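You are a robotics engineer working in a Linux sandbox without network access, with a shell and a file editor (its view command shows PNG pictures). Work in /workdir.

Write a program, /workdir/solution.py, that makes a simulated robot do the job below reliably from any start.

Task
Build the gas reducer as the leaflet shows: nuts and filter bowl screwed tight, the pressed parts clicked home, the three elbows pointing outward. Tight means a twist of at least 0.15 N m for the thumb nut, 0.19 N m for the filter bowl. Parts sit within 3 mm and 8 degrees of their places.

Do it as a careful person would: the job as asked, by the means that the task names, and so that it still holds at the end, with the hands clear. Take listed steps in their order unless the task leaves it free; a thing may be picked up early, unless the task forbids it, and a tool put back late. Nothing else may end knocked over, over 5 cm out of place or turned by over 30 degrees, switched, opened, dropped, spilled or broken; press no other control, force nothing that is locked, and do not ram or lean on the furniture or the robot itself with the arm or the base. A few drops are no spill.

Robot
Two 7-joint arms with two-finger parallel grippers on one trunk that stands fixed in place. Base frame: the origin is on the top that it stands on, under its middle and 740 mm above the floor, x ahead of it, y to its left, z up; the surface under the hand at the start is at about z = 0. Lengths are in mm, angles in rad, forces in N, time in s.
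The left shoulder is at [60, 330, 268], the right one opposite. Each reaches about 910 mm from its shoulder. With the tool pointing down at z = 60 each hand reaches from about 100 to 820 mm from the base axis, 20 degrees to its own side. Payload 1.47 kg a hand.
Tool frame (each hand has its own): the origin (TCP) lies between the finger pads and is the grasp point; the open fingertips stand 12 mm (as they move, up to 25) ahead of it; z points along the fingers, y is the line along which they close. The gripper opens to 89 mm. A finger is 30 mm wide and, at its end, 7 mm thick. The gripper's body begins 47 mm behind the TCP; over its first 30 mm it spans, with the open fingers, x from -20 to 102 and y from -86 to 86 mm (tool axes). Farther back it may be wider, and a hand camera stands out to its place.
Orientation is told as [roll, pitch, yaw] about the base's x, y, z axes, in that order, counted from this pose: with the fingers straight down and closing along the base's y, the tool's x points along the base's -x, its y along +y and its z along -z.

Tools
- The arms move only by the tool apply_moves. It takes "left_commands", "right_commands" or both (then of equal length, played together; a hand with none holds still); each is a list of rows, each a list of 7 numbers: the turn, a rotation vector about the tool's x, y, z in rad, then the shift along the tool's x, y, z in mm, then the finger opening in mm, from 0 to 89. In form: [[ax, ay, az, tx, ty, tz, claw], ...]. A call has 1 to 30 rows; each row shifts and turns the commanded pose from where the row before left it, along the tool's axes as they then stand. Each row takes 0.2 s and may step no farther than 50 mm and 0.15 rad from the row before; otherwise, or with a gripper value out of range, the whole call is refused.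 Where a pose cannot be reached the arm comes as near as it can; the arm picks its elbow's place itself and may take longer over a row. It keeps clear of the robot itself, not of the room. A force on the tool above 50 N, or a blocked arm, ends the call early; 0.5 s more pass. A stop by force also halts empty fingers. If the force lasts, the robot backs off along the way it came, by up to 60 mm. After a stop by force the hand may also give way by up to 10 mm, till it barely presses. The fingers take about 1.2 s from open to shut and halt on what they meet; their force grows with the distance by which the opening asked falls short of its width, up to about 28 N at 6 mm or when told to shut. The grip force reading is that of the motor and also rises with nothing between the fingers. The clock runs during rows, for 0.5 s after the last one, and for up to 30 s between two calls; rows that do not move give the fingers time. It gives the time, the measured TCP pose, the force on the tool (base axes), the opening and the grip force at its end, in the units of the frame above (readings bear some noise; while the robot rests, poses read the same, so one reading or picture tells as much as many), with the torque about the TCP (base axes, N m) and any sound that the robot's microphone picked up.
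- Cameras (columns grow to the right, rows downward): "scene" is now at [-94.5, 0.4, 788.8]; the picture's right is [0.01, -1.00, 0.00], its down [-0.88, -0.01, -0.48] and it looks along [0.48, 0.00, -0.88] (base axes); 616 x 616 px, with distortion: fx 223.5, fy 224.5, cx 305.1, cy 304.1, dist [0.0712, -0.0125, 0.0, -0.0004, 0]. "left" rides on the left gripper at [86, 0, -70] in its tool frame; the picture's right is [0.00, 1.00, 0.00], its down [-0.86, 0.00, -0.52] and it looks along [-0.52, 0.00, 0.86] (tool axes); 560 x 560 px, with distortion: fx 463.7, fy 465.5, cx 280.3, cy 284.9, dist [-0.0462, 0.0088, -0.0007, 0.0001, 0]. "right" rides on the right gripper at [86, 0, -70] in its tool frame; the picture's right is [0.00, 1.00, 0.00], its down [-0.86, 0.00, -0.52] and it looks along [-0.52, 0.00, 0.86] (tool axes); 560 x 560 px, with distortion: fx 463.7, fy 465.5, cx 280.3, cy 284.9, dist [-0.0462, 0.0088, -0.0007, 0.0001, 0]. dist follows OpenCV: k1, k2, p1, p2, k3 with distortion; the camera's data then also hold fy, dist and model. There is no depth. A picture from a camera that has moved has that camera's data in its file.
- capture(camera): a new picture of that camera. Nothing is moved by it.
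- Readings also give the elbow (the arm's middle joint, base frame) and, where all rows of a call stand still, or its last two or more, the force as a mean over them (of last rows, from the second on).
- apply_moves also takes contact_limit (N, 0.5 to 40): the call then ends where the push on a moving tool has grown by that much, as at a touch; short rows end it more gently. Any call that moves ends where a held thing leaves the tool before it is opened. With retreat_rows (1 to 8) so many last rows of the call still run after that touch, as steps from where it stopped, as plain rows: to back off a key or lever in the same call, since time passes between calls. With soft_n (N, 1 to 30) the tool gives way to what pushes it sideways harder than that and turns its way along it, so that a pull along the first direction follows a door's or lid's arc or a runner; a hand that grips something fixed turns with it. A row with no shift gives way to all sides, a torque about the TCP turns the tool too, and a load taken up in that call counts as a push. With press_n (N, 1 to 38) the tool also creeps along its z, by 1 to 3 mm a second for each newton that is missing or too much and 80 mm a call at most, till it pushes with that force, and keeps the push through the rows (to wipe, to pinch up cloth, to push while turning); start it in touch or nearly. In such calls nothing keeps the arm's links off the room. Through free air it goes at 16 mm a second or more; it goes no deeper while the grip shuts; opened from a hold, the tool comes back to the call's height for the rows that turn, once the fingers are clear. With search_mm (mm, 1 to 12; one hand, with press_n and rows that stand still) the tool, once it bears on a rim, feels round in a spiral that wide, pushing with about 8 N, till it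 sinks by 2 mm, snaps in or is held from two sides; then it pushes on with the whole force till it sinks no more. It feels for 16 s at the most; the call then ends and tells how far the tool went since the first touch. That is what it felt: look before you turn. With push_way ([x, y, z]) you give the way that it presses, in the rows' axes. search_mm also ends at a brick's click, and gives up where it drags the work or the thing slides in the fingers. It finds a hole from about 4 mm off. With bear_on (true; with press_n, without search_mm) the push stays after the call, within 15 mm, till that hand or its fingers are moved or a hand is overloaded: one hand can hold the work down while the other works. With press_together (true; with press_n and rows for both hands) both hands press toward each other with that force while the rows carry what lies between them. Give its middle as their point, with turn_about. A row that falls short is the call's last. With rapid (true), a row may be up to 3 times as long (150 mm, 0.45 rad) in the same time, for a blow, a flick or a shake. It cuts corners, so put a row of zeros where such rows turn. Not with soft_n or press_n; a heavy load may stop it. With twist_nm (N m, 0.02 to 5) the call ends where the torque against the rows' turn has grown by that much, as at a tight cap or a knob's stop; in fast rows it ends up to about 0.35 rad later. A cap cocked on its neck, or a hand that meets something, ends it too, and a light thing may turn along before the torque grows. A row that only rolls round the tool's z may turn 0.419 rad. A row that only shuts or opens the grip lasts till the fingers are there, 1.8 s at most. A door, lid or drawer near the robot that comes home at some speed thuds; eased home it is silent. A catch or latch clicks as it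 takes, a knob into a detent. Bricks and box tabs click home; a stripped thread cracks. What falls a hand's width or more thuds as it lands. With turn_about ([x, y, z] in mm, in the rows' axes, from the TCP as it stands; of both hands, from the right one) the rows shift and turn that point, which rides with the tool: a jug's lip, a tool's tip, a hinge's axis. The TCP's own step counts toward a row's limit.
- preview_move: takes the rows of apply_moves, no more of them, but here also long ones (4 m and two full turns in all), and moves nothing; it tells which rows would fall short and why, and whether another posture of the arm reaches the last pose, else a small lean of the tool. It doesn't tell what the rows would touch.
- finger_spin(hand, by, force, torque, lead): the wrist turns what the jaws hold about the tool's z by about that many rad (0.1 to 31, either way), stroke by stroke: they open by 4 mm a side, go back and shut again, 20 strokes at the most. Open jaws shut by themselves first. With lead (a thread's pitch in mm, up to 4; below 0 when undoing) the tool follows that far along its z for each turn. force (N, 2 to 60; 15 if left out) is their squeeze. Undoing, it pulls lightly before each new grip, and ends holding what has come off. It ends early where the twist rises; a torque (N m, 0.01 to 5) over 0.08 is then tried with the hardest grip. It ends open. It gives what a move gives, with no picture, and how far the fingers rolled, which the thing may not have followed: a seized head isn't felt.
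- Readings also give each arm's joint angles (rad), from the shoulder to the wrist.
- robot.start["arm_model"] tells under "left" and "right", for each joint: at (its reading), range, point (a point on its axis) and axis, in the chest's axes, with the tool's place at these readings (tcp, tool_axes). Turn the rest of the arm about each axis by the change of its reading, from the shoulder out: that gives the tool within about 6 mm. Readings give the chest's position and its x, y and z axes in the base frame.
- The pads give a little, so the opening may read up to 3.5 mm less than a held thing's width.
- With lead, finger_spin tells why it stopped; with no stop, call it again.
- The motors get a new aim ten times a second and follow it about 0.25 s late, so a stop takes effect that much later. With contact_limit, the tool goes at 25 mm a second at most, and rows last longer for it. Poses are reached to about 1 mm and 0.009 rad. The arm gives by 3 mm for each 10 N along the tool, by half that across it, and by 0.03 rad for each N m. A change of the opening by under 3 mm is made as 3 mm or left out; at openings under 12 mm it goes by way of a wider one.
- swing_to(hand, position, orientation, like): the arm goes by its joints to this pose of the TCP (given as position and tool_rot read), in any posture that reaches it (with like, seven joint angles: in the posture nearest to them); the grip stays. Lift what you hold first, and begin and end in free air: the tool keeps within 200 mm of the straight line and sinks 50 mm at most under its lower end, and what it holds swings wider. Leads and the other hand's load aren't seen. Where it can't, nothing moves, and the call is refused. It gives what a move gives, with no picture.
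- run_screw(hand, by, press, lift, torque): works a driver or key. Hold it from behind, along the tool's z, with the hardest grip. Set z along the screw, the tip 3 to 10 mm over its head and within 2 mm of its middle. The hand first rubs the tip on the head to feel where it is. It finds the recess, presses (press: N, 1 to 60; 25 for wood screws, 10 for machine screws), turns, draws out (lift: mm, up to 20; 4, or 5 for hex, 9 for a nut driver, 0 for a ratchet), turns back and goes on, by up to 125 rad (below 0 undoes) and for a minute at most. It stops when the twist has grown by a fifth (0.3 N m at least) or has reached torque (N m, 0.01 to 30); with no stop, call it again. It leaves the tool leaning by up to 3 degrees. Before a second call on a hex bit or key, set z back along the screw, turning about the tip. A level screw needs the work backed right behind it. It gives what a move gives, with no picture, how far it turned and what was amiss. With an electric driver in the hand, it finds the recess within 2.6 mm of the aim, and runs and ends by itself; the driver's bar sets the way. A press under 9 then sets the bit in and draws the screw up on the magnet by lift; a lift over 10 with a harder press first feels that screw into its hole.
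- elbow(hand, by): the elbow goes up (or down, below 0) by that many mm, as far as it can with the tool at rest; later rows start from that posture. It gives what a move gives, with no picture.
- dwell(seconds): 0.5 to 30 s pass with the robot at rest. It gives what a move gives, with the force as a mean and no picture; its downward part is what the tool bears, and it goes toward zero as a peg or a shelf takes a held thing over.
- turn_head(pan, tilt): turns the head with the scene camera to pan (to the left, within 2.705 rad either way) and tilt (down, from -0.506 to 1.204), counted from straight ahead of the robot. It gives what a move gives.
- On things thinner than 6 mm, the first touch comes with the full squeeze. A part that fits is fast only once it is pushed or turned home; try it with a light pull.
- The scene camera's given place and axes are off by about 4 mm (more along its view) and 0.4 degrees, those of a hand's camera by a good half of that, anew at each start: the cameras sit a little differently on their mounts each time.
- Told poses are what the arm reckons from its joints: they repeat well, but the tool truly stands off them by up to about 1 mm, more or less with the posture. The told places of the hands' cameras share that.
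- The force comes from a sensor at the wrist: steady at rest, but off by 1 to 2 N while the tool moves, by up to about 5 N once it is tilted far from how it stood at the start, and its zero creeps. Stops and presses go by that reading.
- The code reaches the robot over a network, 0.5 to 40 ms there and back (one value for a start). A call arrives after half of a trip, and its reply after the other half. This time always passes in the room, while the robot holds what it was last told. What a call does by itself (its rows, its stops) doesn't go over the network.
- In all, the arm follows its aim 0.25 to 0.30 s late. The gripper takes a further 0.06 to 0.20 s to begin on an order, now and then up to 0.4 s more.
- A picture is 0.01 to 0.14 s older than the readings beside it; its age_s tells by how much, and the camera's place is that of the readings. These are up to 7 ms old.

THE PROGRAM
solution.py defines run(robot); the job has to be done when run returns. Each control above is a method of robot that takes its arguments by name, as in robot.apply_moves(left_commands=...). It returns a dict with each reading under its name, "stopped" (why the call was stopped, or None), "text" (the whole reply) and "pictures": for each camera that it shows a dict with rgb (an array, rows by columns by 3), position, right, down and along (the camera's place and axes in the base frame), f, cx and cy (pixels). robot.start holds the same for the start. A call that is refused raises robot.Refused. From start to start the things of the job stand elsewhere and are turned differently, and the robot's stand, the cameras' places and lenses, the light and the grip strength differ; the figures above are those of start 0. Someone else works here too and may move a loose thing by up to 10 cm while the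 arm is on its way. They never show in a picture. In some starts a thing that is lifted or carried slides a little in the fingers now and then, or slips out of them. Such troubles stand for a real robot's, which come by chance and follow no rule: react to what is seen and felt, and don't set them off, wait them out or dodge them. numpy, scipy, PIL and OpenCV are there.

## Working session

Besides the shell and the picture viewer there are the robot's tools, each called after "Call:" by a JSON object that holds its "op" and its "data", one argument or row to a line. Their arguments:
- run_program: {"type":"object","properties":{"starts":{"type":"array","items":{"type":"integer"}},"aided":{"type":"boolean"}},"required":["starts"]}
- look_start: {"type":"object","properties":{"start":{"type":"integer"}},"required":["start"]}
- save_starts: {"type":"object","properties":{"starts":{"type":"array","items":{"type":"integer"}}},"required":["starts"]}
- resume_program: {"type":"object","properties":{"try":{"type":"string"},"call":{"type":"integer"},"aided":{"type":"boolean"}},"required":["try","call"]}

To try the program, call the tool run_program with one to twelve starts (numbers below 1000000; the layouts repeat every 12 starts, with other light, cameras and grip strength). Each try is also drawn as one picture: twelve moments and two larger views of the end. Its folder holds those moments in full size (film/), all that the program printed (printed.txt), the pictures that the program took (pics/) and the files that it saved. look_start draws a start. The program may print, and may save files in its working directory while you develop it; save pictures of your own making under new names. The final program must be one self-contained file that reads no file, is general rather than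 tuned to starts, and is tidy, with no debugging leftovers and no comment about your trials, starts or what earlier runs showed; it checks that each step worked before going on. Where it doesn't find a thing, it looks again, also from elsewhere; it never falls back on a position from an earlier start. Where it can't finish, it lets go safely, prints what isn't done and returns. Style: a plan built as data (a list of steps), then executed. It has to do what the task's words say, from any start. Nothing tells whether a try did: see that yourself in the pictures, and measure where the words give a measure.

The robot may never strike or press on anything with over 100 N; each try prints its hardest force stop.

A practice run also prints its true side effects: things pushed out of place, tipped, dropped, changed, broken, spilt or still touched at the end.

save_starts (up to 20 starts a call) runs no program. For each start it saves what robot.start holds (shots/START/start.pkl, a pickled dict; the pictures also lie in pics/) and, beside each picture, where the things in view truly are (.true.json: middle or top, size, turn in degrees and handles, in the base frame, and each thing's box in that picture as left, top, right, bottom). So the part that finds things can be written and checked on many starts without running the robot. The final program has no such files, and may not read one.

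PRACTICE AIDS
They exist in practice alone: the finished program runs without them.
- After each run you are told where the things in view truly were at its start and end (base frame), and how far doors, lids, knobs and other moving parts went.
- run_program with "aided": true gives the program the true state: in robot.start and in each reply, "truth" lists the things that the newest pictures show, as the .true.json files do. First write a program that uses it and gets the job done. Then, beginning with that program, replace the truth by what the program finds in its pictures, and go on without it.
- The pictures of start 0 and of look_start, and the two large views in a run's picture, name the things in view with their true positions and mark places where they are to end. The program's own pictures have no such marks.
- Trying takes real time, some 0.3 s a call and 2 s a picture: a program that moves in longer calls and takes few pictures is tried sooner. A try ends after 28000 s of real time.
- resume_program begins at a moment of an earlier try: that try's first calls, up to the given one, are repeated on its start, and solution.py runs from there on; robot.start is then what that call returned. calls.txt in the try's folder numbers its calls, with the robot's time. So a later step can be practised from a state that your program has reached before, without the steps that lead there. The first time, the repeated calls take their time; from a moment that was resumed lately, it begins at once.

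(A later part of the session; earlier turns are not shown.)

```bash
cd /workdir && cat dev/src/50_bench.py
```

```text
# ---------------------------------------------------------------- looking round

class Bench:
    """Both arms, and what their cameras have found on the table."""

    def __init__(self, robot):
        self.robot = robot
        self.arms = [Arm(robot, side) for side in ("left", "right")]
        self.busy = list(self.arms)
        self.trunk = [(HEAD_POLE, Pose())] + [(FOOT_ZONE, Pose(arm.chain.foot)) for arm in self.arms]
        self.outline = None
        self.fixtures = {}
        self.loose = []
        self.built = {}  # step: the pose of its part on the body
        self.tried = []  # the (arm, tool pose) pairs already used for the step in work

    @property
    def body(self):
        return self.fixtures[BODY]

    def assembly(self, without=None):
        return [(step.kind.shape, self.body @ pose) for step, pose in self.built.items() if step is not without]

    def things(self, without=None):
        return [*self.trunk, *self.fixtures.items(), *self.assembly(without),
                *(part.thing for part in self.loose if part is not without)]

    def withdraw(self, arm):
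        """Lifts the hand, and what it holds, till there is room round it."""
        outline, things = arm.outline(), self.things()
        for rise in range(0, 121, 10):
            balls = placed(outline, arm.aim.raised(rise))
            if lowest(balls) > TRAVEL_HEIGHT - 3 and clearance(balls, things) > 8:
                break
        if rise:
            arm.rise(rise, rest=2)

    def park(self, arm):
        self.withdraw(arm)
        for radius, bearing, height in ((430, 0.75, 330), (380, 0.6, 300), (480, 1.0, 280)):
            path = arm.route(arm.chain.from_polar((radius, bearing * arm.sign, height, 0, 0, np.pi)), self.things())
            if path:
                arm.travel(path, rest=0)
                if abs(arm.q[2]) > 0.8:
                    arm.tidy_elbow()
                self.busy = [other for other in self.busy if other is not arm]
                return
            outward = unit((arm.aim.p - arm.chain.foot) * (1, 1, 0)) * np.clip(450 - arm.chain.polar(arm.aim)[0], -60, 60)
            path = arm.way_back(self.things()) or straight(arm.aim, arm.aim.raised(50).shifted(outward))
            arm.send(arm.rows(path) + arm.still(2), contact_limit=8)
            if arm.pose.p[2] > 200:
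                arm.tidy_elbow()
        raise Trouble(f"the {arm.side} arm finds no way to its side")

    def use(self, arm):
        for other in self.busy:
            if other is not arm:
                self.park(other)
        self.busy = [arm]

    def go(self, arm, goal, then=()):
        self.use(arm)
        path = arm.route(goal, self.things(), then, tries=2)
        if path:
            self.tried.append((arm, goal))
            arm.travel(path)
        return bool(path)

    def staleness(self, arm, pose):
        """A price for doing once more what has been tried already."""
        return sum(6 * np.exp(-(norm(pose.p - old.p) / 50) ** 2 - (norm(pose.R - old.R) / 1.3) ** 2)
                   for other, old in self.tried if other is arm)

    def effort(self, arm, pose):
        """A rough price for bringing this arm to the pose."""
        radius = norm((pose((0, 0, -190)) - arm.chain.foot)[:2])
        roll = arm.chain.polar(pose)[5] - np.pi
        return (max(0, 290 - radius, radius - 540) / 100) ** 2 + (roll / 2.4) ** 4 + sum(arm.chain.crowding([pose])) / 15

    def watch(self, point, distance, tilts=(0.0, 0.3, -0.3), along=None, arms=None, without=None):
        """A picture of the point from the handiest viewpoint, if possible looking along the given heading."""
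        things = self.things(without)
        options = []
        for arm, yaw, (rank, tilt) in itertools.product(arms or self.arms, yaws(16), enumerate(tilts)):
            goal = viewpoint(point, distance, yaw, tilt)
            price = self.effort(arm, goal) + self.staleness(arm, goal) + rank
            price += (arm not in self.busy) * 0.8 + abs(wrap(yaw - arm.pose.yaw)) / 6
            if along:
                price += 3 * min(abs(wrap(yaw - wanted)) for wanted in along)
            options.append((price, arm, goal))
        for _, arm, goal in sorted(options, key=first):
            balls = placed(hand_balls(89), goal)
            if lowest(balls) < TRAVEL_HEIGHT or clearance(balls, things) < 12 or not arm.chain.reaches(goal, things):
                continue
            if any(shape.hides(pose.inv(goal(LENS_PLACE)), pose.inv([point]))[0] for shape, pose in things):
                continue
            arm.claw = 89.0
            if self.go(arm, goal):
                return arm.look()
        return None

    def links(self, view):
        return [link for arm in self.arms for link in arm.links(with_hand=arm.mount is not view.mount)]

    def find_fixtures(self):
        """Finds the table, the body, the leaflet and the parts plate with the head's camera."""
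        for arm in self.busy:
            self.park(arm)
        for pan in (None, 0.0, 0.5, -0.5):
            if pan is not None:
                self.robot.turn_head(pan=pan, tilt=1.0)
            view = View(self.robot.capture(camera="scene")["pictures"]["scene"], Mount())
            self.outline, self.fixtures = table_outline(view), {}
            for shape, rows in ((BODY, (220, 420)), (LEAFLET, (480, 660)), (BLOCK, (220, 420))):
                if self.outline is not None:
                    scan = Scan(view, self.outline, self.things() + self.links(view))
                    found = scan.locate(shape, [vec(x, y, shape.half[2]) for x in rows for y in range(-500, 501, 200)])
                    dbg('fixture', found.pose.p, round(found.pose.yaw, 2), round(found.score, 2))
                    if found.score > 0.45:
                        self.fixtures[shape] = found.pose
            if len(self.fixtures) == 3:
                return
        if BODY not in self.fixtures or LEAFLET not in self.fixtures:
            raise Trouble("the reducer's body and its leaflet are not both in sight")

    def calibrate(self, arm):
        """Learns how the hand's camera sits, and where the body is, from pictures of it; returns these."""
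        ahead = heading(self.body.p - arm.chain.foot) + np.pi
        views = [self.watch(self.body((0, 0, RIM_TOP)), distance, tilts, [ahead + roll], [arm])
                 for distance, roll, tilts in ((200, 1.6, (0, 0.2)), (300, 0, (LENS_TILT, 0.3, 0)),
                                               (200, -1.6, (-0.2, 0, 0.2)))]
        views = sorted(filter(None, views), key=lambda view: view.pose.p[2])
        if len(views) < 2:
            raise Trouble(f"the {arm.side} camera cannot be brought over the body")
        turns = [turn(EZ * yaw) @ self.body.R for yaw in np.linspace(-0.1, 0.1, 9)]
        scan = Scan(views[-1], self.outline, self.trunk)
        pose = max(scan.placings(BODY, turns, self.body(BODY.middle), 40), key=first)[1]
        pose = fit(BODY, pose, views[-1:], (10, 10, 0, 0, 0, 0.05), (10, 6, 3)).pose
        for reaches in ((12, 8, 5, 3, 2, 2), (24, 18, 12, 8, 5, 3, 2, 2)):
            arm.mount.error = Pose()
            found = fit(BODY, pose, views, (5, 5, 0.4, 0, 0, 0.03), reaches, mount=arm.mount)
            dbg('calibrate', arm.side, found.pose.p, round(found.score, 2), arm.mount.error.p)
            if found.score > 0.55:
                shift = (found.pose.p - self.body.p) * (1, 1, 0)
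                self.fixtures = {shape: pose.shifted(shift) for shape, pose in self.fixtures.items()}
                self.fixtures[BODY] = found.pose
                return views
        raise Trouble(f"the body does not show clearly to the {arm.side} camera")

    def scan(self, view):
        if BLOCK in self.fixtures and view.sees(self.fixtures[BLOCK](BLOCK.corners)).mean() > 0.6:
            found = fit(BLOCK, self.fixtures[BLOCK], [view], (5, 5, 0, 0, 0, 0.03), (12, 6, 3))
            if found.score > 0.5:
                self.fixtures[BLOCK] = found.pose
        screens = [(HEAD_POLE, Pose()), *self.links(view), (LEAFLET, self.fixtures[LEAFLET])]
        stands = [(shape, pose) for shape, pose in self.fixtures.items() if shape is not LEAFLET]
        return Scan(view, self.outline, screens, stands + self.assembly())

    def take_in(self, view):
        """Brings the list of loose parts up to date with a picture, and returns the parts wholly shown in it."""
        scan = self.scan(view)
        fresh = [part for part in scan.parts(KINDS) if not self.behind_leaflet(part.middle[None])[0]]
        whole = [part for part in fresh if part.whole]
        self.loose = whole + [part for part in self.loose if not any(map(part.overlaps, whole))
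                              and not scan.shows(part.pose(part.kind.shape.balls[:, :3])).all()]
        self.loose += [part for part in fresh if not any(map(part.overlaps, self.loose))]
        dbg('seen', *(f'{p.kind.name}{p.middle[:2].round()}{p.pose.axis[2]:.0f}{"" if p.whole else "?"}' for p in fresh))
        return [part for part in fresh if part in self.loose]

    def behind_leaflet(self, points):
        x, y, _ = self.fixtures[LEAFLET].inv(points).T
        return (x > 0) & (np.abs(y) < 225)

    def survey(self, near, reach, enough):
        """Looks the table over from above, from near a point outward, until enough() or all of it is seen."""
        corner, a, _, b = self.outline
        u, v = (np.linspace(0.03, 0.97, int(norm(side - corner) / 20)) for side in (a, b))
        cells = (corner + u[:, None, None] * (a - corner) + v[:, None] * (b - corner)).reshape(-1, 2)
        cells = np.c_[cells, np.full(len(cells), 15.0)]
        ranges = np.array([np.linalg.norm(cells - pose.p, axis=1) for _, pose in self.trunk])
        cells = cells[(ranges.min(0) > 95) & (ranges[1:].min(0) < 760) & (cells[:, 0] > 0) & ~self.behind_leaflet(cells)
                      & (np.linalg.norm(cells - self.body.p, axis=1) > 90)]
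        nearness, unseen = 1 / (1 + (np.linalg.norm(cells - near, axis=1) / reach) ** 4), np.ones(len(cells))
        close = np.linalg.norm(cells[::3, None, :2] - cells[:, :2], axis=2) < 190
        for _ in range(18):
            if enough() or (close @ unseen).max() < 8:
                return
            weights = nearness * unseen ** 2
            handy = 1 + 2.0 * (cells[::3, 1] * self.busy[0].sign > -60 if self.busy else 0)
            around = close[np.argmax(close @ weights * handy)]
            target = cells[np.linalg.norm(cells - np.average(cells[around], 0, weights[around]), axis=1).argmin()]
            view = self.watch(target, 400, (LENS_TILT, 0.3, 0.0))
            unseen[around] *= 0.4
            if view:
                self.take_in(view)
                unseen[self.scan(view).shows(cells, margin=22)] = 0

    def inspect(self, part):
        """Looks at a part closely; returns the picture and what shows in it."""
        lengthwise = [heading(part.pose.axis), heading(-part.pose.axis)] if abs(part.pose.axis[2]) < 0.5 else None
        for distance in (205, 270):
            view = self.watch(part.middle, distance, along=None if part.kind.folds else lengthwise, without=part)
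            if view:
                self.loose = [other for other in self.loose if other is not part]
                return view, self.take_in(view)
        return None, []

    def find(self, kind, near):
        """A loose part of this kind, freshly seen from close by."""
        tried = []

        def suspects():
            parts = [part for part in self.loose if part.odds.get(kind, 0) > 0.6
                     and sum(norm(part.middle - spot) < 15 for spot in tried) < 1 + (part.kind is kind)]
            return sorted(parts, key=lambda part: (-part.odds[kind], not part.whole, norm(part.middle - near)))

        for _ in range(8):
            self.survey(near, 130, suspects)
            if not suspects():
                break
            suspect = suspects()[0]
            near = suspect.middle
            tried.append(near)
            view, parts = self.inspect(suspect)
            for part in parts:
                if part.kind is kind and norm(part.middle - near) < 25:
                    part.view = view
                    return part
        raise Trouble(f"no {kind.name} is to be seen")
```

```bash
cd /workdir && cat dev/src/60_job.py
```

```text
# ---------------------------------------------------------------- handling parts

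TILTS = (0.0, 0.3, -0.3, 0.45, -0.45, 0.6, -0.6, 0.8, 0.95, 1.08)
SLACKS = (9.0, 5.5, 3.2)  # by how much the fingers open to let go, as the room allows


@dataclass
class Grasp:
    tool: Pose
    pinch: Pinch
    tilt: float
    aside: float
    cramped: bool  # close to the robot, a tilted hand holds back a little and comes and goes aslant
    opening: float = 0.0

    def above(self, by):
        return self.tool.raised(by).shifted(-1.3 * by * self.cramped * self.tool.axis * (1, 1, 0))

    @property
    def headroom(self):
        return max(45.0, TRAVEL_HEIGHT + 3 - lowest(placed(hand_balls(round(self.opening)), self.tool)))

    @property
    def lifted(self):
        return self.above(TRAVEL_HEIGHT + 3)


def grasp_at(pose, pinch, yaw, tilt, aside, cramped=False):
    """The grasp whose pads reach down past the pinch's middle with their end or, if tilted, with a corner."""
    middle = pose(pinch.middle)
    depth = min(pinch.depth * (1 if abs(pose.axis[2]) > 0.9 else 1.2), middle[2] - 1.6)
    from_side = min(15.0, depth * (0.85 if cramped else 0.5) / max(abs(np.sin(tilt)), 1e-6))
    from_end = (depth - from_side * abs(np.sin(tilt))) / np.cos(tilt)
    R = attitude(yaw, tilt)
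    on_pad = vec((from_side - 15) * np.sign(tilt) + aside, 0, tip_reach(pinch.width) - from_end)
    return Grasp(Pose(middle - R @ on_pad, R), pinch, tilt, aside, cramped)


def grasps(pinches, pose, tilts, cramped=False):
    for pinch in pinches:
        if pinch.way is None and abs(pose.axis[2]) > 0.95:
            ways = yaws(24)
        else:
            way = unit(pose.R @ pinch.way if pinch.way else np.cross(pose.axis, EZ))
            ways = yaws(2) + heading(way) - np.pi / 2 if abs(way[2]) < 0.45 else ()
        for yaw, tilt, aside in itertools.product(ways, tilts, {pinch.aside, -pinch.aside}):
            if not (tilt and aside):
                yield grasp_at(pose, pinch, yaw, tilt, aside, cramped and abs(tilt) < 0.7)


def squared(held, pinch):
    """The part's pose in the hand once the pads have closed on it."""
    way = held.R @ pinch.way if pinch.way else EY - held.axis * held.axis[1]
    middle = held(pinch.middle)
    return held.turned(rotvec(swing(way, EY * np.sign(way[1]))), middle).shifted(-EY * middle[1])


def room_to_open(tool, width, slack, things):
    """The gap round a hand that lets go here; the palm is to keep farther off than the fingers."""
    balls = placed(np.r_[hand_balls(round(width)), hand_balls(round(width + slack))], tool)
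    fingers, palm = balls[balls[:, 3] < 8], balls[balls[:, 3] > 8]
    return min(clearance(fingers, things, 5), lowest(fingers) + 1, clearance(palm, things, 10) - 5, lowest(palm) - 5)


@dataclass
class Move:
    arm: Arm
    grasp: Grasp
    goal: Pose  # of the part
    rise: float  # from how far above the goal it comes straight down
    price: float
    effort: float
    path: list = None


@dataclass
class Sweep:
    """Tool poses that an empty hand is to go through, coming down on the first."""
    tools: list
    opening: float
    price: float = 0.0


class Hands(Bench):
    """Picking parts up, carrying them and putting them down."""

    def options(self, part, goals, rise, tilts, things):
        """Moves of the part to one of the (price, pose) goals with room and reach at both ends, the handiest first."""
        kind, ends, options = part.kind, {}, []
        cramped = clearance(placed(kind.shape.balls, part.pose), self.trunk, 40) < 40
        for grasp in grasps(kind.pinches, part.pose, tilts, cramped):
            width = grasp.pinch.width
            for grasp.opening in (width + 14, width + 8):
                balls = placed(hand_balls(round(grasp.opening)), *map(grasp.above, (0, 12, 30, 60)))
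                room = clearance(balls, things, 7)
                if room > 4:
                    break
            if room < 1.5 or lowest(balls[balls[:, 3] > 8]) < 6 or clearance(balls, [part.thing], 1) < 0.5:
                continue
            in_part = squared(grasp.tool.inv @ part.pose, grasp.pinch).inv
            first_price = 4 / room + (grasp.opening < width + 10) * 0.5 + kind.pinches.index(grasp.pinch)
            starts = [(arm, self.effort(arm, grasp.tool), self.staleness(arm, grasp.tool) + 0.6 * (arm not in self.busy))
                      for arm in self.arms]
            for price, goal in goals:
                tool = goal @ in_part
                lean = angle_between(tool.axis, -EZ)
                if lean > 1.0:
                    continue
                key = (*tool.p.round(), *tool.R[:, 1:].ravel().round(2), width)
                if key not in ends:
                    ends[key] = room_to_open(tool, width, SLACKS[-1], things), [self.effort(a, tool) for a in self.arms]
                room, efforts = ends[key]
                if room > 0.3:
                    price += 8 / (room + 0.5) + 4 * (grasp.tilt ** 2 + 1.5 * lean ** 2) + 1.5 * (lean > 0.1)
                    price += first_price + norm(rotvec(tool.R @ grasp.tool.R.T)) / 5
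                    options += [(Move(arm, grasp, goal, rise, price + extra + a + b, a + b), tool, key)
                                for (arm, a, extra), b in zip(starts, efforts)]
        known = {}
        for move, tool, key in sorted(options, key=lambda option: option[0].price):
            grasp, chain = move.grasp, move.arm.chain
            for name, poses in ((id(grasp), (grasp.tool, grasp.lifted)), (key, (tool, tool.raised(rise)))):
                if (chain, name) not in known:
                    known[chain, name] = all(chain.reaches(pose, things) for pose in poses)
                if not known[chain, name]:
                    break
            else:
                yield move, tool

    def choose(self, part, goals, rise, tilts=TILTS, easy=False):
        """The handiest move whose whole path is open; with easy, only one that strains no arm."""
        things, failed = self.things(without=part), []
        for move, tool in self.options(part, goals, rise, tilts, things):
            arm, grasp = move.arm, move.grasp
            if len(failed) > 30:
                break
            alike = sum(other is arm and norm(rotvec(R.T @ grasp.tool.R)) < 0.28 for other, R in failed)
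            if alike >= 3 or easy and move.effort > 5:
                continue
            failed.append((arm, grasp.tool.R))
            loaded = np.r_[hand_balls(round(grasp.pinch.width)), placed(part.kind.shape.balls, tool.inv @ move.goal)]
            there = next(arm.routes(grasp.above(grasp.headroom), self.things(), (grasp.tool, grasp.lifted)), None)
            back = there and next(arm.routes(tool.raised(rise), things, [tool], (grasp.lifted, there[2]), loaded), None)
            if back and not (easy and max(Chain.sprawl(there[2]), Chain.sprawl(back[2])) > 0.8):
                self.use(arm)
                if arm.permits(there[0], [grasp.tool]) and arm.permits(there[0], [grasp.lifted], *back[:2]):
                    move.path = there[0]
                    dbg('move', arm.side, 'yaw', round(grasp.tool.yaw, 2), 'tilt', grasp.tilt, 'open', grasp.opening, 'to', move.goal.p.round(), 'yaw', round(tool.yaw, 2), 'tries', len(failed), 'price', round(move.price, 1), 'effort', round(move.effort, 1), 'sprawl', round(Chain.sprawl(there[2]), 2), round(Chain.sprawl(back[2]), 2))
                    return move
        dbg('no move', len(failed))
        return None

    def still_there(self, part, pose, view, reaches):
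        """The part's pose as this picture has it, provided that nobody has moved it."""
        seen = refit(part.kind, pose, [view], reaches, self.things(without=part))
        worth, shown = self.scan(view).worth(part.kind.shape, seen.pose)
        dbg('there', seen.pose.p - pose.p, round(seen.score, 2), round(worth / max(shown, 1), 2))
        if seen.score < (0.3 if worth > 0.25 * shown else 0.55) or norm(seen.pose.p - pose.p) > 5:
            raise Trouble(f"the {part.kind.name} is no longer where it was")
        return seen.pose

    def pick(self, part, move):
        arm, grasp, kind, others = move.arm, move.grasp, part.kind, self.things(without=part)
        self.tried.append((arm, grasp.tool))
        arm.claw = grasp.opening
        arm.travel(move.path, rest=3)
        above = arm.look()
        rocking = 0.003 if abs(part.pose.axis[2]) > 0.999 else 0.08
        pose = self.still_there(part, part.pose, above, (12, 8, 5, 3, 2))
        pose = refit(kind, pose, [above, part.view], (5, 3, 2), others, rocking).pose
        pose = refit(kind, pose, [above], (3, 2), others).pose
        alike = [other.tool for other in grasps([grasp.pinch], pose, [grasp.tilt], grasp.cramped)
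                 if other.aside == grasp.aside]
        tool = grasp.tool = min(alike, key=lambda other: norm(other.R - grasp.tool.R), default=grasp.tool)
        arm.line(grasp.above(grasp.headroom - 10))
        if arm.line(tool, rest=3, contact_limit=6)["stopped"] and arm.pose.p[2] > tool.p[2] + 1.5:
            raise Trouble(f"the fingers met something over the {kind.name}")
        between = arm.look()
        self.still_there(part, pose, between, (8, 5, 3, 2))
        freedom = (3, 3, 0.5 + 10 * rocking, rocking, rocking, 0.05 if kind.folds or rocking > 0.01 else 0)
        pose = fit(kind.shape, pose, [above, between], freedom, (5, 3, 2, 2), others).pose
        dbg('between', pose(kind.shape.middle), 'up', pose.R[2], 'off', arm.pose.p - tool.p)
        held = squared(arm.pose.inv @ pose, grasp.pinch)
        arm.grip(grasp.pinch.width - grasp.pinch.squeeze)
        dbg('width', round(arm.width - grasp.pinch.width, 1))
        if not -3.2 < arm.width - grasp.pinch.width < 4.8:
            arm.grip(grasp.opening)
            raise Trouble(f"the fingers did not close on the {kind.name} as they should")
        self.loose.remove(part)
        arm.load = Part(kind, held)
        self.carry(arm, straight(arm.aim, grasp.lifted, step=20), rest=0)

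    def carry(self, arm, path, rest=3):
        name, width = arm.load.kind.name, arm.width
        try:
            arm.travel(path, rest)
        except Trouble:
            if arm.load:
                raise
        if not arm.load or arm.width < width - 4:
            arm.load = None
            raise Trouble(f"the {name} slipped out of the fingers")

    def bring(self, arm, goal, rise):
        """Carries the held part to rise above the goal and sees how it sits in the fingers there."""
        tool = goal @ arm.load.pose.inv
        path = arm.route(tool.raised(rise), self.things(), [tool])
        if not path:
            self.park(arm)
            self.use(arm)
            path = arm.load and arm.route(tool.raised(rise), self.things(), [tool])
        if not path:
            raise Trouble("the part could not be brought to its place")
        self.carry(arm, path)
        return self.check_hold(arm)

    def check_hold(self, arm):
        """Corrects the held part's pose a little, or a lot where the picture shows that it has slid."""
        view, load = arm.look(), arm.load
        shape, pose = load.kind.shape, arm.pose @ load.pose
        middle, pivot = pose(shape.middle), arm.pose.R[:, 1]
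        sight = unit(middle - view.pose.p)
        across = unit(np.cross(pivot, sight))
        axes = np.c_[across, np.cross(sight, across), sight]
        firm = fit(shape, pose, [view], (0.6, 1, 0.05, 0.004, 0.015, 0.004), (5, 3, 2), axes=axes)
        guesses = itertools.product((0, 4, 8), (0, -0.2, 0.2)) if firm.score < 0.6 else [(0, 0)]
        slid = max((fit(shape, pose.turned(pivot * angle, middle).raised(-drop), [view], (3, 1, 3, 0.02, 0.1, 0.02),
                        (10, 6, 4, 3, 2), axes=axes) for drop, angle in guesses), key=lambda found: found.score)
        for f in firm, slid: dbg('hold', (f.pose(shape.middle) - pose(shape.middle)) @ axes, rotvec(f.pose.R @ pose.R.T) @ axes * 57.3, round(f.score, 2))
        moved = norm((slid.pose(shape.middle) - middle) @ axes[:, :2]) > 1.5 or angle_between(slid.pose.axis, pose.axis) > 0.08
        load.pose = arm.pose.inv @ (slid if moved and slid.score > firm.score else firm).pose
        return view

    def let_go(self, arm):
        """Opens the fingers and lifts them off; returns where the part was left."""
        part, things = Part(arm.load.kind, arm.pose @ arm.load.pose), self.things()
        slack = next((s for s in SLACKS if room_to_open(arm.pose, arm.width, s, things) > 2), SLACKS[-1])
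        arm.grip(arm.width + slack)
        arm.load = None
        rows = arm.rows([arm.aim.raised(up) for up in (5, 12, 24, 38, 52)]) + arm.still(1)
        arm.claw = min(89.0, arm.claw + 20)
        arm.send(rows + arm.still(3))
        return part

    def free_spots(self, part):
        """Places on the table with room round them, the roomiest in both arms' reach first."""
        things, spots = self.things(without=part), []
        for x, y in itertools.product(range(165, 481, 35), range(-450, 451, 35)):
            spot = vec(x, y + self.body.p[1], 0)
            room = clearance(np.array([(*spot[:2], 8, 0)]), things, 130)
            reach = [norm(spot - arm.chain.foot) for arm in self.arms]
            if room > part.kind.shape.radius + 22 and cv2.pointPolygonTest(self.outline, tuple(spot[:2]), True) > 90:
                spots.append((min(abs(r - 450) for r in reach) / 3 + max(0, max(reach) - 680) / 3 - room, spot))
        chosen = []
        for _, spot in sorted(spots, key=first):
            if all(norm(spot - other) > 90 for other in chosen):
                chosen.append(spot)
        return chosen[:6]

    def set_down(self, arm, goal):
        self.bring(arm, goal, TRAVEL_HEIGHT + 3)
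        tool = goal @ arm.load.pose.inv
        arm.line(Pose((*tool.p[:2], arm.aim.p[2]), tool.R))
        if arm.line(tool.raised(4), contact_limit=5)["stopped"]:
            raise Trouble("something is in the way on the table")
        arm.feel(tool.raised(-5))
        if arm.load:
            part = self.let_go(arm)
            self.loose.append(Part(part.kind, part.pose, {part.kind: 1.0}))

    def put_aside(self, arm):
        """Lays what the hand holds on the table, the way up that comes easiest."""
        load, things, options = arm.load, self.things(), []
        for rank, spot in enumerate(self.free_spots(load)):
            for rest, spin, yaw in itertools.product(load.kind.rests, yaws(load.kind.folds or 24), yaws(8)):
                goal = load.kind.shape.resting(turn(EZ * yaw) @ rest @ turn(EZ * spin), spot)
                tool = goal @ load.pose.inv
                lean = angle_between(tool.axis, -EZ)
                if lean < 1.2 and abs(tool.R[2, 1]) < 0.14 and (not spin or abs(rest[2, 2]) < 0.99):
                    options.append((self.effort(arm, tool) + lean + rank / 2 + 2 * (not load.kind.usual(rest)), goal, tool))
        for _, goal, tool in sorted(options, key=first)[:60]:
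            if (room_to_open(tool, arm.width, SLACKS[-1], things) > 0 and arm.chain.reaches(tool, things)
                    and arm.route(tool.raised(TRAVEL_HEIGHT + 3), things, [tool], tries=2)):
                return self.set_down(arm, goal)
        raise Trouble(f"there is no place to put the {load.kind.name} down")

    def detour(self, part, aims):
        """A move to where, and as, the part can be taken to its aims(pose); failing that, one that raises it."""
        kind, things, spots = part.kind, self.things(without=part), self.free_spots(part)
        now = min(kind.rests, key=lambda rest: norm(rest[2] - part.pose.R[2]) if kind.folds == 1
                  else abs(rest[2, 2] - part.pose.axis[2]))
        if kind.folds != 1 and abs(now[2, 2]) < 0.99:
            now = now @ turn(EZ * (heading(now[2]) - heading(part.pose.R[2])))
        better = [rest for rest in kind.rests
                  if rest[2, 2] > now[2, 2] + 0.2 and (kind.usual(rest) or abs(rest[2, 2]) < 0.1)][:3]
        for final, rests in ((True, [now] + better), (False, better)):
            goals = []
            for (rank, spot), rest in itertools.product(enumerate(spots), rests):
                plain = abs(rest[2, 2]) > 0.95 and not kind.folds
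                for yaw in yaws(1 if plain else 8):
                    goal = kind.shape.resting(turn(EZ * yaw) @ rest, spot)
                    onward = next(self.options(Part(kind, goal), *aims(goal), things), None) if final else None
                    if (onward or not final) and norm(spot - part.middle) + 60 * norm(goal.axis - part.pose.axis) > 50:
                        price = rank / 3 + (onward[0].price + onward[0].effort if onward else 0)
                        goals.append([(price, goal.turned(EZ * spin, spot)) for spin in yaws(12 if plain else 1)])
            goals.sort(key=lambda alike: alike[0][0])
            move = goals and self.choose(part, sum(goals[:16 if final else 48], []), TRAVEL_HEIGHT + 3)
            if move:
                return move
        return None

    def stand_over(self, sweeps, without, frame=Pose()):
        """Brings a hand over the start of the handiest of the sweeps; returns that arm and that sweep."""
        things, options = self.things(without), []
        for sweep in sweeps:
            tools = [frame @ tool for tool in sweep.tools]
            balls = hand_balls(round(sweep.opening))
            hover = tools[0].raised(max(45.0, TRAVEL_HEIGHT + 3 - lowest(placed(balls, tools[0]))))
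            swept = placed(balls, *tools, tools[0].raised(8), tools[0].raised(20), hover)
            room = min(clearance(swept, things, 6), lowest(swept))
            for arm in self.arms if room > 0.8 else ():
                price = sweep.price + self.effort(arm, tools[0]) + self.effort(arm, tools[-1]) + self.staleness(arm, hover)
                price += 4 / room + (arm not in self.busy) + abs(wrap(hover.yaw - arm.pose.yaw)) / 3
                options.append((price, arm, sweep, hover, tools))
        in_reach = (option for option in sorted(options, key=first) if option[1].chain.reaches(option[4][0], things))
        for _, arm, sweep, hover, tools in itertools.islice(in_reach, 24):
            if self.go(arm, hover, tools):
                return arm, sweep
        raise Trouble(f"the {without.kind.name} cannot be reached from above")

    def drag_clear(self, part):
        """Draws a part away from what it lies against, with the shut fingertips on its top."""
        shape, things, sweeps = part.kind.shape, self.things(without=part), []
        top = vec(*part.pose(shape.weight_centre)[:2], part.pose(shape.corners)[:, 2].max())
        for way in yaws(16):
            gaps = [clearance(placed(shape.balls, part.pose.shifted(toward(way) * by).raised(4)), things, 90)
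                    for by in (0, 6, 20, 40)]
            if min(gaps[1:]) < min(gaps[0] - 0.5, 15):
                continue
            for roll, lean in itertools.product(yaws(4), (0, 0.6, -0.6)):
                R = attitude(way + roll) @ turn(EX * lean)
                start = Pose(top - R @ vec(0, 6.5 * np.sign(lean), tip_reach(0)), R)
                price = 3 * abs(np.cos(roll) if lean else np.sin(roll)) + 4 * bool(lean) - sum(np.sqrt(np.abs(gaps))) * 2
                sweeps.append(Sweep([start.shifted(toward(way) * by) for by in (0, 20, 40)], 0, price))
        arm, sweep = self.stand_over(sweeps, part)
        self.still_there(part, part.pose, arm.look(), (12, 8, 5, 3, 2))
        start, _, end = sweep.tools
        arm.grip(0)
        arm.line(start.raised(5), rest=2, contact_limit=5)
        if arm.feel(start.raised(-4)):
            rows = arm.rows(straight(arm.aim, arm.aim.shifted(end.p - start.p), 2)) + arm.still(4)
            arm.send(rows, press_n=4, push_way=(-arm.pose.R[2]).tolist())
            arm.relax()
        arm.rise(TRAVEL_HEIGHT, rest=2)
        part.pose = part.pose.shifted((end.p - start.p) * 0.75)
```

```bash
cd /workdir && cat dev/src/70_build.py
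```

```text
# ---------------------------------------------------------------- building

class Job(Hands):
    """The actions that the plan is made of."""

    def __init__(self, robot):
        super().__init__(robot)
        self.last_seen = None  # where to begin looking for the part in work
        self.astray = None  # that part, where it was left askew on the body

    def prepare(self):
        def all_found():
            kinds = [part.kind for part in self.loose if part.whole]
            return all(kinds.count(kind) >= sum(step.kind is kind for step in PLAN) for kind in KINDS)

        self.find_fixtures()
        views = [view for arm in self.arms for view in self.calibrate(arm)]
        found = fit(LEAFLET, self.fixtures[LEAFLET], views, (10, 10, 0, 0, 0, 0.03), (25, 15, 8, 4, 2))
        dbg('leaflet', found.pose.p, found.pose.p - self.fixtures[LEAFLET].p, round(found.score, 2), round(found.shown))
        if found.score > 0.55 and found.shown > 400:
            self.fixtures[LEAFLET] = found.pose
        self.survey(self.body((-60, 0, 0)), 380, all_found)

    def sight_body(self, arm, view):
        """Corrects the body's place as this camera sees it from here."""
        others = self.assembly() + ([(arm.load.kind.shape, arm.pose @ arm.load.pose)] if arm.load else [])
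        found = fit(BODY, self.body, [view], (2, 2, 0.7, 0, 0, 0.01), (8, 5, 3, 2), others)
        dbg('body', found.pose.p, round(found.pose.yaw, 4), round(found.score, 2), round(found.shown))
        if found.score > 0.35 and found.shown > 400:
            self.fixtures[BODY] = found.pose

    def top_near(self, step):
        """The height of the tallest thing over which the step's part comes down."""
        tops = [step.mouth]
        for shape, pose in [(BODY, Pose())] + [(done.kind.shape, pose) for done, pose in self.built.items()]:
            points = pose(shape.balls[:, :3])
            tops += list(points[np.linalg.norm(points[:, :2] - step.place, axis=1) < step.kind.shape.radius + 8, 2])
        return max(tops)

    def aims(self, step, pose):
        """The priced poses in which a part that now lies like this may be let go, the rise over them and the tilts."""
        kind = step.kind
        if "point" in step.then:
            turns = [(abs(yaw) + bool(yaw), yaw) for yaw in np.arange(-4, 5) * 0.35]
        else:
            turns = [(0, yaw + (0 if kind.folds else pose.yaw)) for yaw in yaws(kind.folds or 24)]
        height = step.seat + step.proud
        if pose.axis[2] < 0.9:
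            height = max(height, step.mouth - 5)
        goals = [(price, self.body @ step.at(height, yaw)) for price, yaw in turns]
        return goals, max(self.top_near(step) + 16, TRAVEL_HEIGHT) - height, (0.0,) if kind in UPRIGHT_ONLY else TILTS

    def held_height(self, arm):
        if not arm.load:
            raise Trouble("the part left the fingers on its way in")
        return (self.body.inv @ arm.pose @ arm.load.pose).p[2]

    def insert(self, step, move):
        """Brings the held part over its place and feels it in."""
        arm, wanted, rest = move.arm, self.body.inv @ move.goal, step.seat + step.proud
        for _ in range(3):
            self.sight_body(arm, self.bring(arm, self.body @ wanted, move.rise))
            tool = self.body @ wanted @ arm.load.pose.inv
            if room_to_open(tool, arm.width, 0, self.things()) < -0.5:
                raise Trouble(f"the {step.kind.name} sits askew in the fingers")
            arm.line(tool.raised(move.rise - 2))
            arm.line(tool.raised(self.top_near(step) + 3 - wanted.p[2]), step=10, rest=2)
            stopped = arm.feel(tool.raised(rest - 3.5 - wanted.p[2]))
            dbg('touch', stopped, (self.body.inv @ arm.pose @ arm.load.pose).p - step.at(rest).p if arm.load else None)
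            for leeway in (step.leeway, 1.3, 1.3):
                before = self.held_height(arm)
                if not stopped or before < rest + leeway or step.snug:
                    break
                reply = arm.send(arm.still(4), press_n=6, search_mm=4, push_way=(-arm.pose.R[2]).tolist())
                dbg('search', (self.body.inv @ arm.pose @ arm.load.pose).p - step.at(rest).p if arm.load else None, str(reply['stopped'])[28:90])
                if self.held_height(arm) > before - 2:
                    break
            for force in (5, 10, 15, 20, 25, 30, 35) if step.snug else ():
                if step.seat < self.held_height(arm) < step.mouth + 1 - force / 8 and not arm.clicks:
                    arm.push(force)
                    dbg('pushed', force, (self.body.inv @ arm.pose @ arm.load.pose).p - step.at(rest).p if arm.load else None, arm.force, arm.clicks)
            entered = self.held_height(arm) < max(rest + 1.5, rest + step.leeway, step.mouth - 3)
            arm.relax()
            dbg('relaxed', (self.body.inv @ arm.pose @ arm.load.pose).p - step.at(rest).p if arm.load else None, arm.force - arm.unloaded)
            self.held_height(arm)
            if entered:
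                return
            self.carry(arm, straight(arm.aim, Pose((*arm.aim.p[:2], tool.p[2] + move.rise), arm.aim.R), step=10))
        raise Trouble(f"the {step.kind.name} does not go in")

    def measure(self, step, views, yaw):
        """The fit, in the body's frame, of the part that should stand at its place with about this yaw."""
        shape, spin = step.kind.shape, 0.1 * bool(step.kind.folds)
        others = [(BODY, Pose())] + [(done.kind.shape, pose) for done, pose in self.built.items() if done is not step]

        def best(guesses, shift, tilt):
            return max((fit(shape, guess, views, (shift, shift, 1.5, tilt, tilt, spin), (7, 5, 3, 2), others)
                        for guess in guesses), key=lambda found: found.score)

        upright = [flat_pose(*step.place, height, yaw) for height in np.arange(step.seat, step.seat + step.proud + 6, 2.5)]
        found = best(upright, 0.3, 0.015)
        if found.score < 0.6:
            leaning = [pose.turned(toward(way) * 0.18, pose.p) for pose in upright[::2] for way in yaws(6)]
            askew = best(upright + leaning * (len(views) > 1), 1.5, 0.08)
            found = askew if askew.score > found.score + 0.06 else found
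        dbg('measure', len(views), found.pose.p - step.at(step.seat).p, found.pose.axis[:2] * 57.3, 'yaw', round(wrap(found.pose.yaw - step.yaw) * 57.3, 1), round(found.score, 2), round(found.shown))
        return found

    def examine(self, arm, step):
        """Makes sure that the step's part stands in its place, looking from other sides where in doubt."""
        pose, view, views = self.built[step], arm.look(), []
        for turned in (None, 1.6, -3.2):
            if turned:
                top = self.body(pose((0, 0, 2 * step.kind.shape.half[2] + 2)))
                view = self.watch(top, 200, along=[arm.pose.yaw + turned], arms=[arm]) or view
            self.sight_body(arm, view)
            views.append(view.within(self.body))
            found = self.measure(step, views, pose.yaw)
            if found.score > 0.45 and step.admits(found.pose):
                self.built[step] = found.pose
                return
        del self.built[step]
        if found.score > 0.45:
            self.astray = Part(step.kind, self.body @ found.pose, {step.kind: 1.0}, view=view)
            self.loose.append(self.astray)
            raise Trouble(f"the {step.kind.name} stands askew")
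        raise Trouble(f"the {step.kind.name} does not show in its place")

    def fetch(self, step):
        """Finds the step's part and takes it in a grip that suits its place, laying it differently first if need be."""
        aims = partial(self.aims, step)
        for laid in range(5):
            part, self.astray = self.astray or self.find(step.kind, self.last_seen), None
            self.last_seen = part.middle
            move = self.choose(part, *aims(part.pose), easy=laid < 2)
            detour = None if move else self.detour(part, aims)
            move = move or detour or self.choose(part, *aims(part.pose))
            if not move:
                self.drag_clear(part)
                continue
            self.pick(part, move)
            if not detour:
                return move
            self.last_seen = move.goal.p
            self.set_down(move.arm, move.goal)
        raise Trouble(f"no grip was found for the {step.kind.name}")

    def set_in(self, step):
        move = self.fetch(step)
        for arm in self.arms:
            arm.clicks = 0
        try:
            self.insert(step, move)
            left_at = self.let_go(move.arm).pose
        except Trouble as trouble:
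            if move.arm.load or norm((move.arm.pose.p - move.goal.p)[:2]) > 40:
                raise
            print(f"{step.kind.name}: {trouble} over its place")
            left_at = move.goal
            move.arm.rise(max(3.0, move.goal.p[2] + move.rise + 35 - move.arm.pose.p[2]))
            move.arm.grip(move.grasp.pinch.width + 29)
        self.built[step] = self.body.inv @ left_at
        self.examine(move.arm, step)

    def attend(self, step, sweeps):
        """Stands over the handiest of the sweeps, given in the body's frame, and looks at the body from there."""
        arm, sweep = self.stand_over(sweeps, step, self.body)
        self.sight_body(arm, arm.look())
        arm.grip(sweep.opening)
        return arm, sweep

    def straddle(self, step, sweeps):
        """Lowers the open fingers round the step's part, to the start of the handiest of the sweeps."""
        arm, sweep = self.attend(step, sweeps)
        tool = self.body @ sweep.tools[0]
        arm.line(tool.raised(30))
        if arm.line(tool, rest=2, contact_limit=5)["stopped"]:
            raise Trouble(f"the fingers met something beside the {step.kind.name}")
        return arm, sweep

    def turnings(self, step):
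        """Ways to turn an elbow in its port outward, wholly or in part."""
        height, error = self.built[step].p[2], wrap(self.built[step].yaw - step.yaw)
        shares = (0, 0.3, 0.5, 0.7) if abs(error) > 0.4 else (0,)
        for pinch, yaw, aside, left in itertools.product(step.kind.pinches, yaws(2), (0, 6, -6, 10, -10), shares):
            hold = grasp_at(Pose(), pinch, yaw, 0.0, aside).tool
            yield Sweep([step.at(height, angle) @ hold for angle in np.linspace(error, error * left, 8)],
                        pinch.width + 7, 6 * left + abs(aside) / 10 + 2 * step.kind.pinches.index(pinch))

    def point(self, step):
        """Turns an elbow in its port till it points outward."""
        for _ in range(6):
            if abs(wrap(self.built[step].yaw - step.yaw)) < 0.05:
                return
            arm, sweep = self.straddle(step, self.turnings(step))
            arm.grip(sweep.opening - 11)
            arm.send(arm.rows(through([arm.aim] + [self.body @ tool for tool in sweep.tools[1:]])) + arm.still(2))
            arm.load = Part(step.kind, sweep.tools[0].inv @ self.built.pop(step))
            self.built[step] = self.body.inv @ self.let_go(arm).pose
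            self.examine(arm, step)
        raise Trouble(f"the {step.kind.name} does not turn to point outward")

    def press(self, step):
        """Presses on the part's top with the shut fingers, harder and harder, till it clicks."""
        if any(arm.clicks for arm in self.arms):
            return
        top = self.built[step]((0, 0, 2 * step.kind.shape.half[2])) + EZ * tip_reach(0)
        to_go = max(0.5, self.built[step].p[2] - step.seat)
        arm, sweep = self.attend(step, [Sweep([Pose(top - EZ * down, attitude(yaw)) for down in (0, to_go)], 0)
                                        for yaw in yaws(16)])
        tool = self.body @ sweep.tools[0]
        arm.line(tool.raised(6), step=15, rest=2)
        arm.feel(tool.raised(-5))
        dbg('top', round(self.body.inv(arm.pose.p)[2] - tip_reach(0) - 2 * step.kind.shape.half[2] - step.seat, 2))
        for force in (12, 18, 24, 29, 34, 38, 38):
            if not arm.clicks:
                arm.push(force)
                dbg('pressed', force, round(self.body.inv(arm.pose.p)[2] - tip_reach(0) - 2 * step.kind.shape.half[2] - step.seat, 2), arm.force, arm.clicks)
        if arm.clicks:
            arm.push(15)
        arm.relax()
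        arm.line(tool.raised(25), step=10, rest=2)
        arm.grip(50)
        self.examine(arm, step)
        if not arm.clicks:
            raise Trouble(f"the {step.kind.name} did not click")

    def screw(self, step):
        """Runs a nut or the bowl down its thread and tightens it."""
        pinch, height = step.kind.pinches[0], self.built[step].p[2]
        to_go, tight = height - step.seat, 0
        arm, sweep = self.straddle(step, [Sweep([grasp.tool, grasp.tool.raised(-to_go)], pinch.width + 9)
                                          for grasp in grasps([pinch], step.at(height), [0.0])])
        seated = sweep.tools[-1]
        for _ in range(6):
            reply = arm.note(self.robot.finger_spin(hand=arm.side, by=25, force=20, lead=step.pitch,
                                                    torque=step.torque * TORQUE_MARGIN))
            dbg('spun', self.body.inv(arm.pose.p) - seated.p, reply.get('fingers rolled'), reply['stopped'])
            to_go = max(0.0, to_go - step.pitch * reply["fingers rolled"] / (2 * np.pi))
            tight = tight + 1 if "torque" in (reply["stopped"] or "") else 0
            if tight == 2:
                break
            arm.line(self.body @ seated.raised(to_go), rest=2)
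        arm.rise(50, rest=3)
        self.examine(arm, step)
        if tight < 2 or self.built[step].p[2] > step.seat + 2.2:
            raise Trouble(f"the {step.kind.name} did not come tight on its seat")

    def recover(self):
        """Frees the hands after something has gone wrong."""
        for arm in self.busy:
            self.last_seen = arm.pose.p * (1, 1, 0)
            self.withdraw(arm)
            if arm.load:
                self.put_aside(arm)

    def carry_out(self, step):
        """Does one step of the plan, trying again where it can; tells whether it is done."""
        self.last_seen, self.tried = self.body(step.at(0).p), []
        for attempt in range(ATTEMPTS):
            try:
                dbg('=====', step.kind.name)
                if attempt:
                    self.recover()
                for arm in self.busy:
                    if abs(arm.q[2]) > 1.3 or attempt > 2:
                        self.park(arm)
                if step not in self.built:
                    self.set_in(step)
                for action in step.then:
                    getattr(self, action)(step)
                return True
            except (Trouble, self.robot.Refused) as trouble:
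                print(f"{step.kind.name}: {trouble}")
        return False

    def stand_back(self):
        for action in (self.recover, *(lambda arm=arm: self.park(arm) for arm in self.busy)):
            try:
                action()
            except (Trouble, self.robot.Refused) as trouble:
                print(trouble)


def run(robot):
    job, to_do = Job(robot), list(PLAN)
    try:
        job.prepare()
        while to_do and job.carry_out(to_do[0]):
            to_do.pop(0)
    except (Trouble, robot.Refused) as trouble:
        print(trouble)
    job.stand_back()
    print("Not done: " + ", ".join(step.kind.name for step in to_do) if to_do else "The gas reducer is built.")
```

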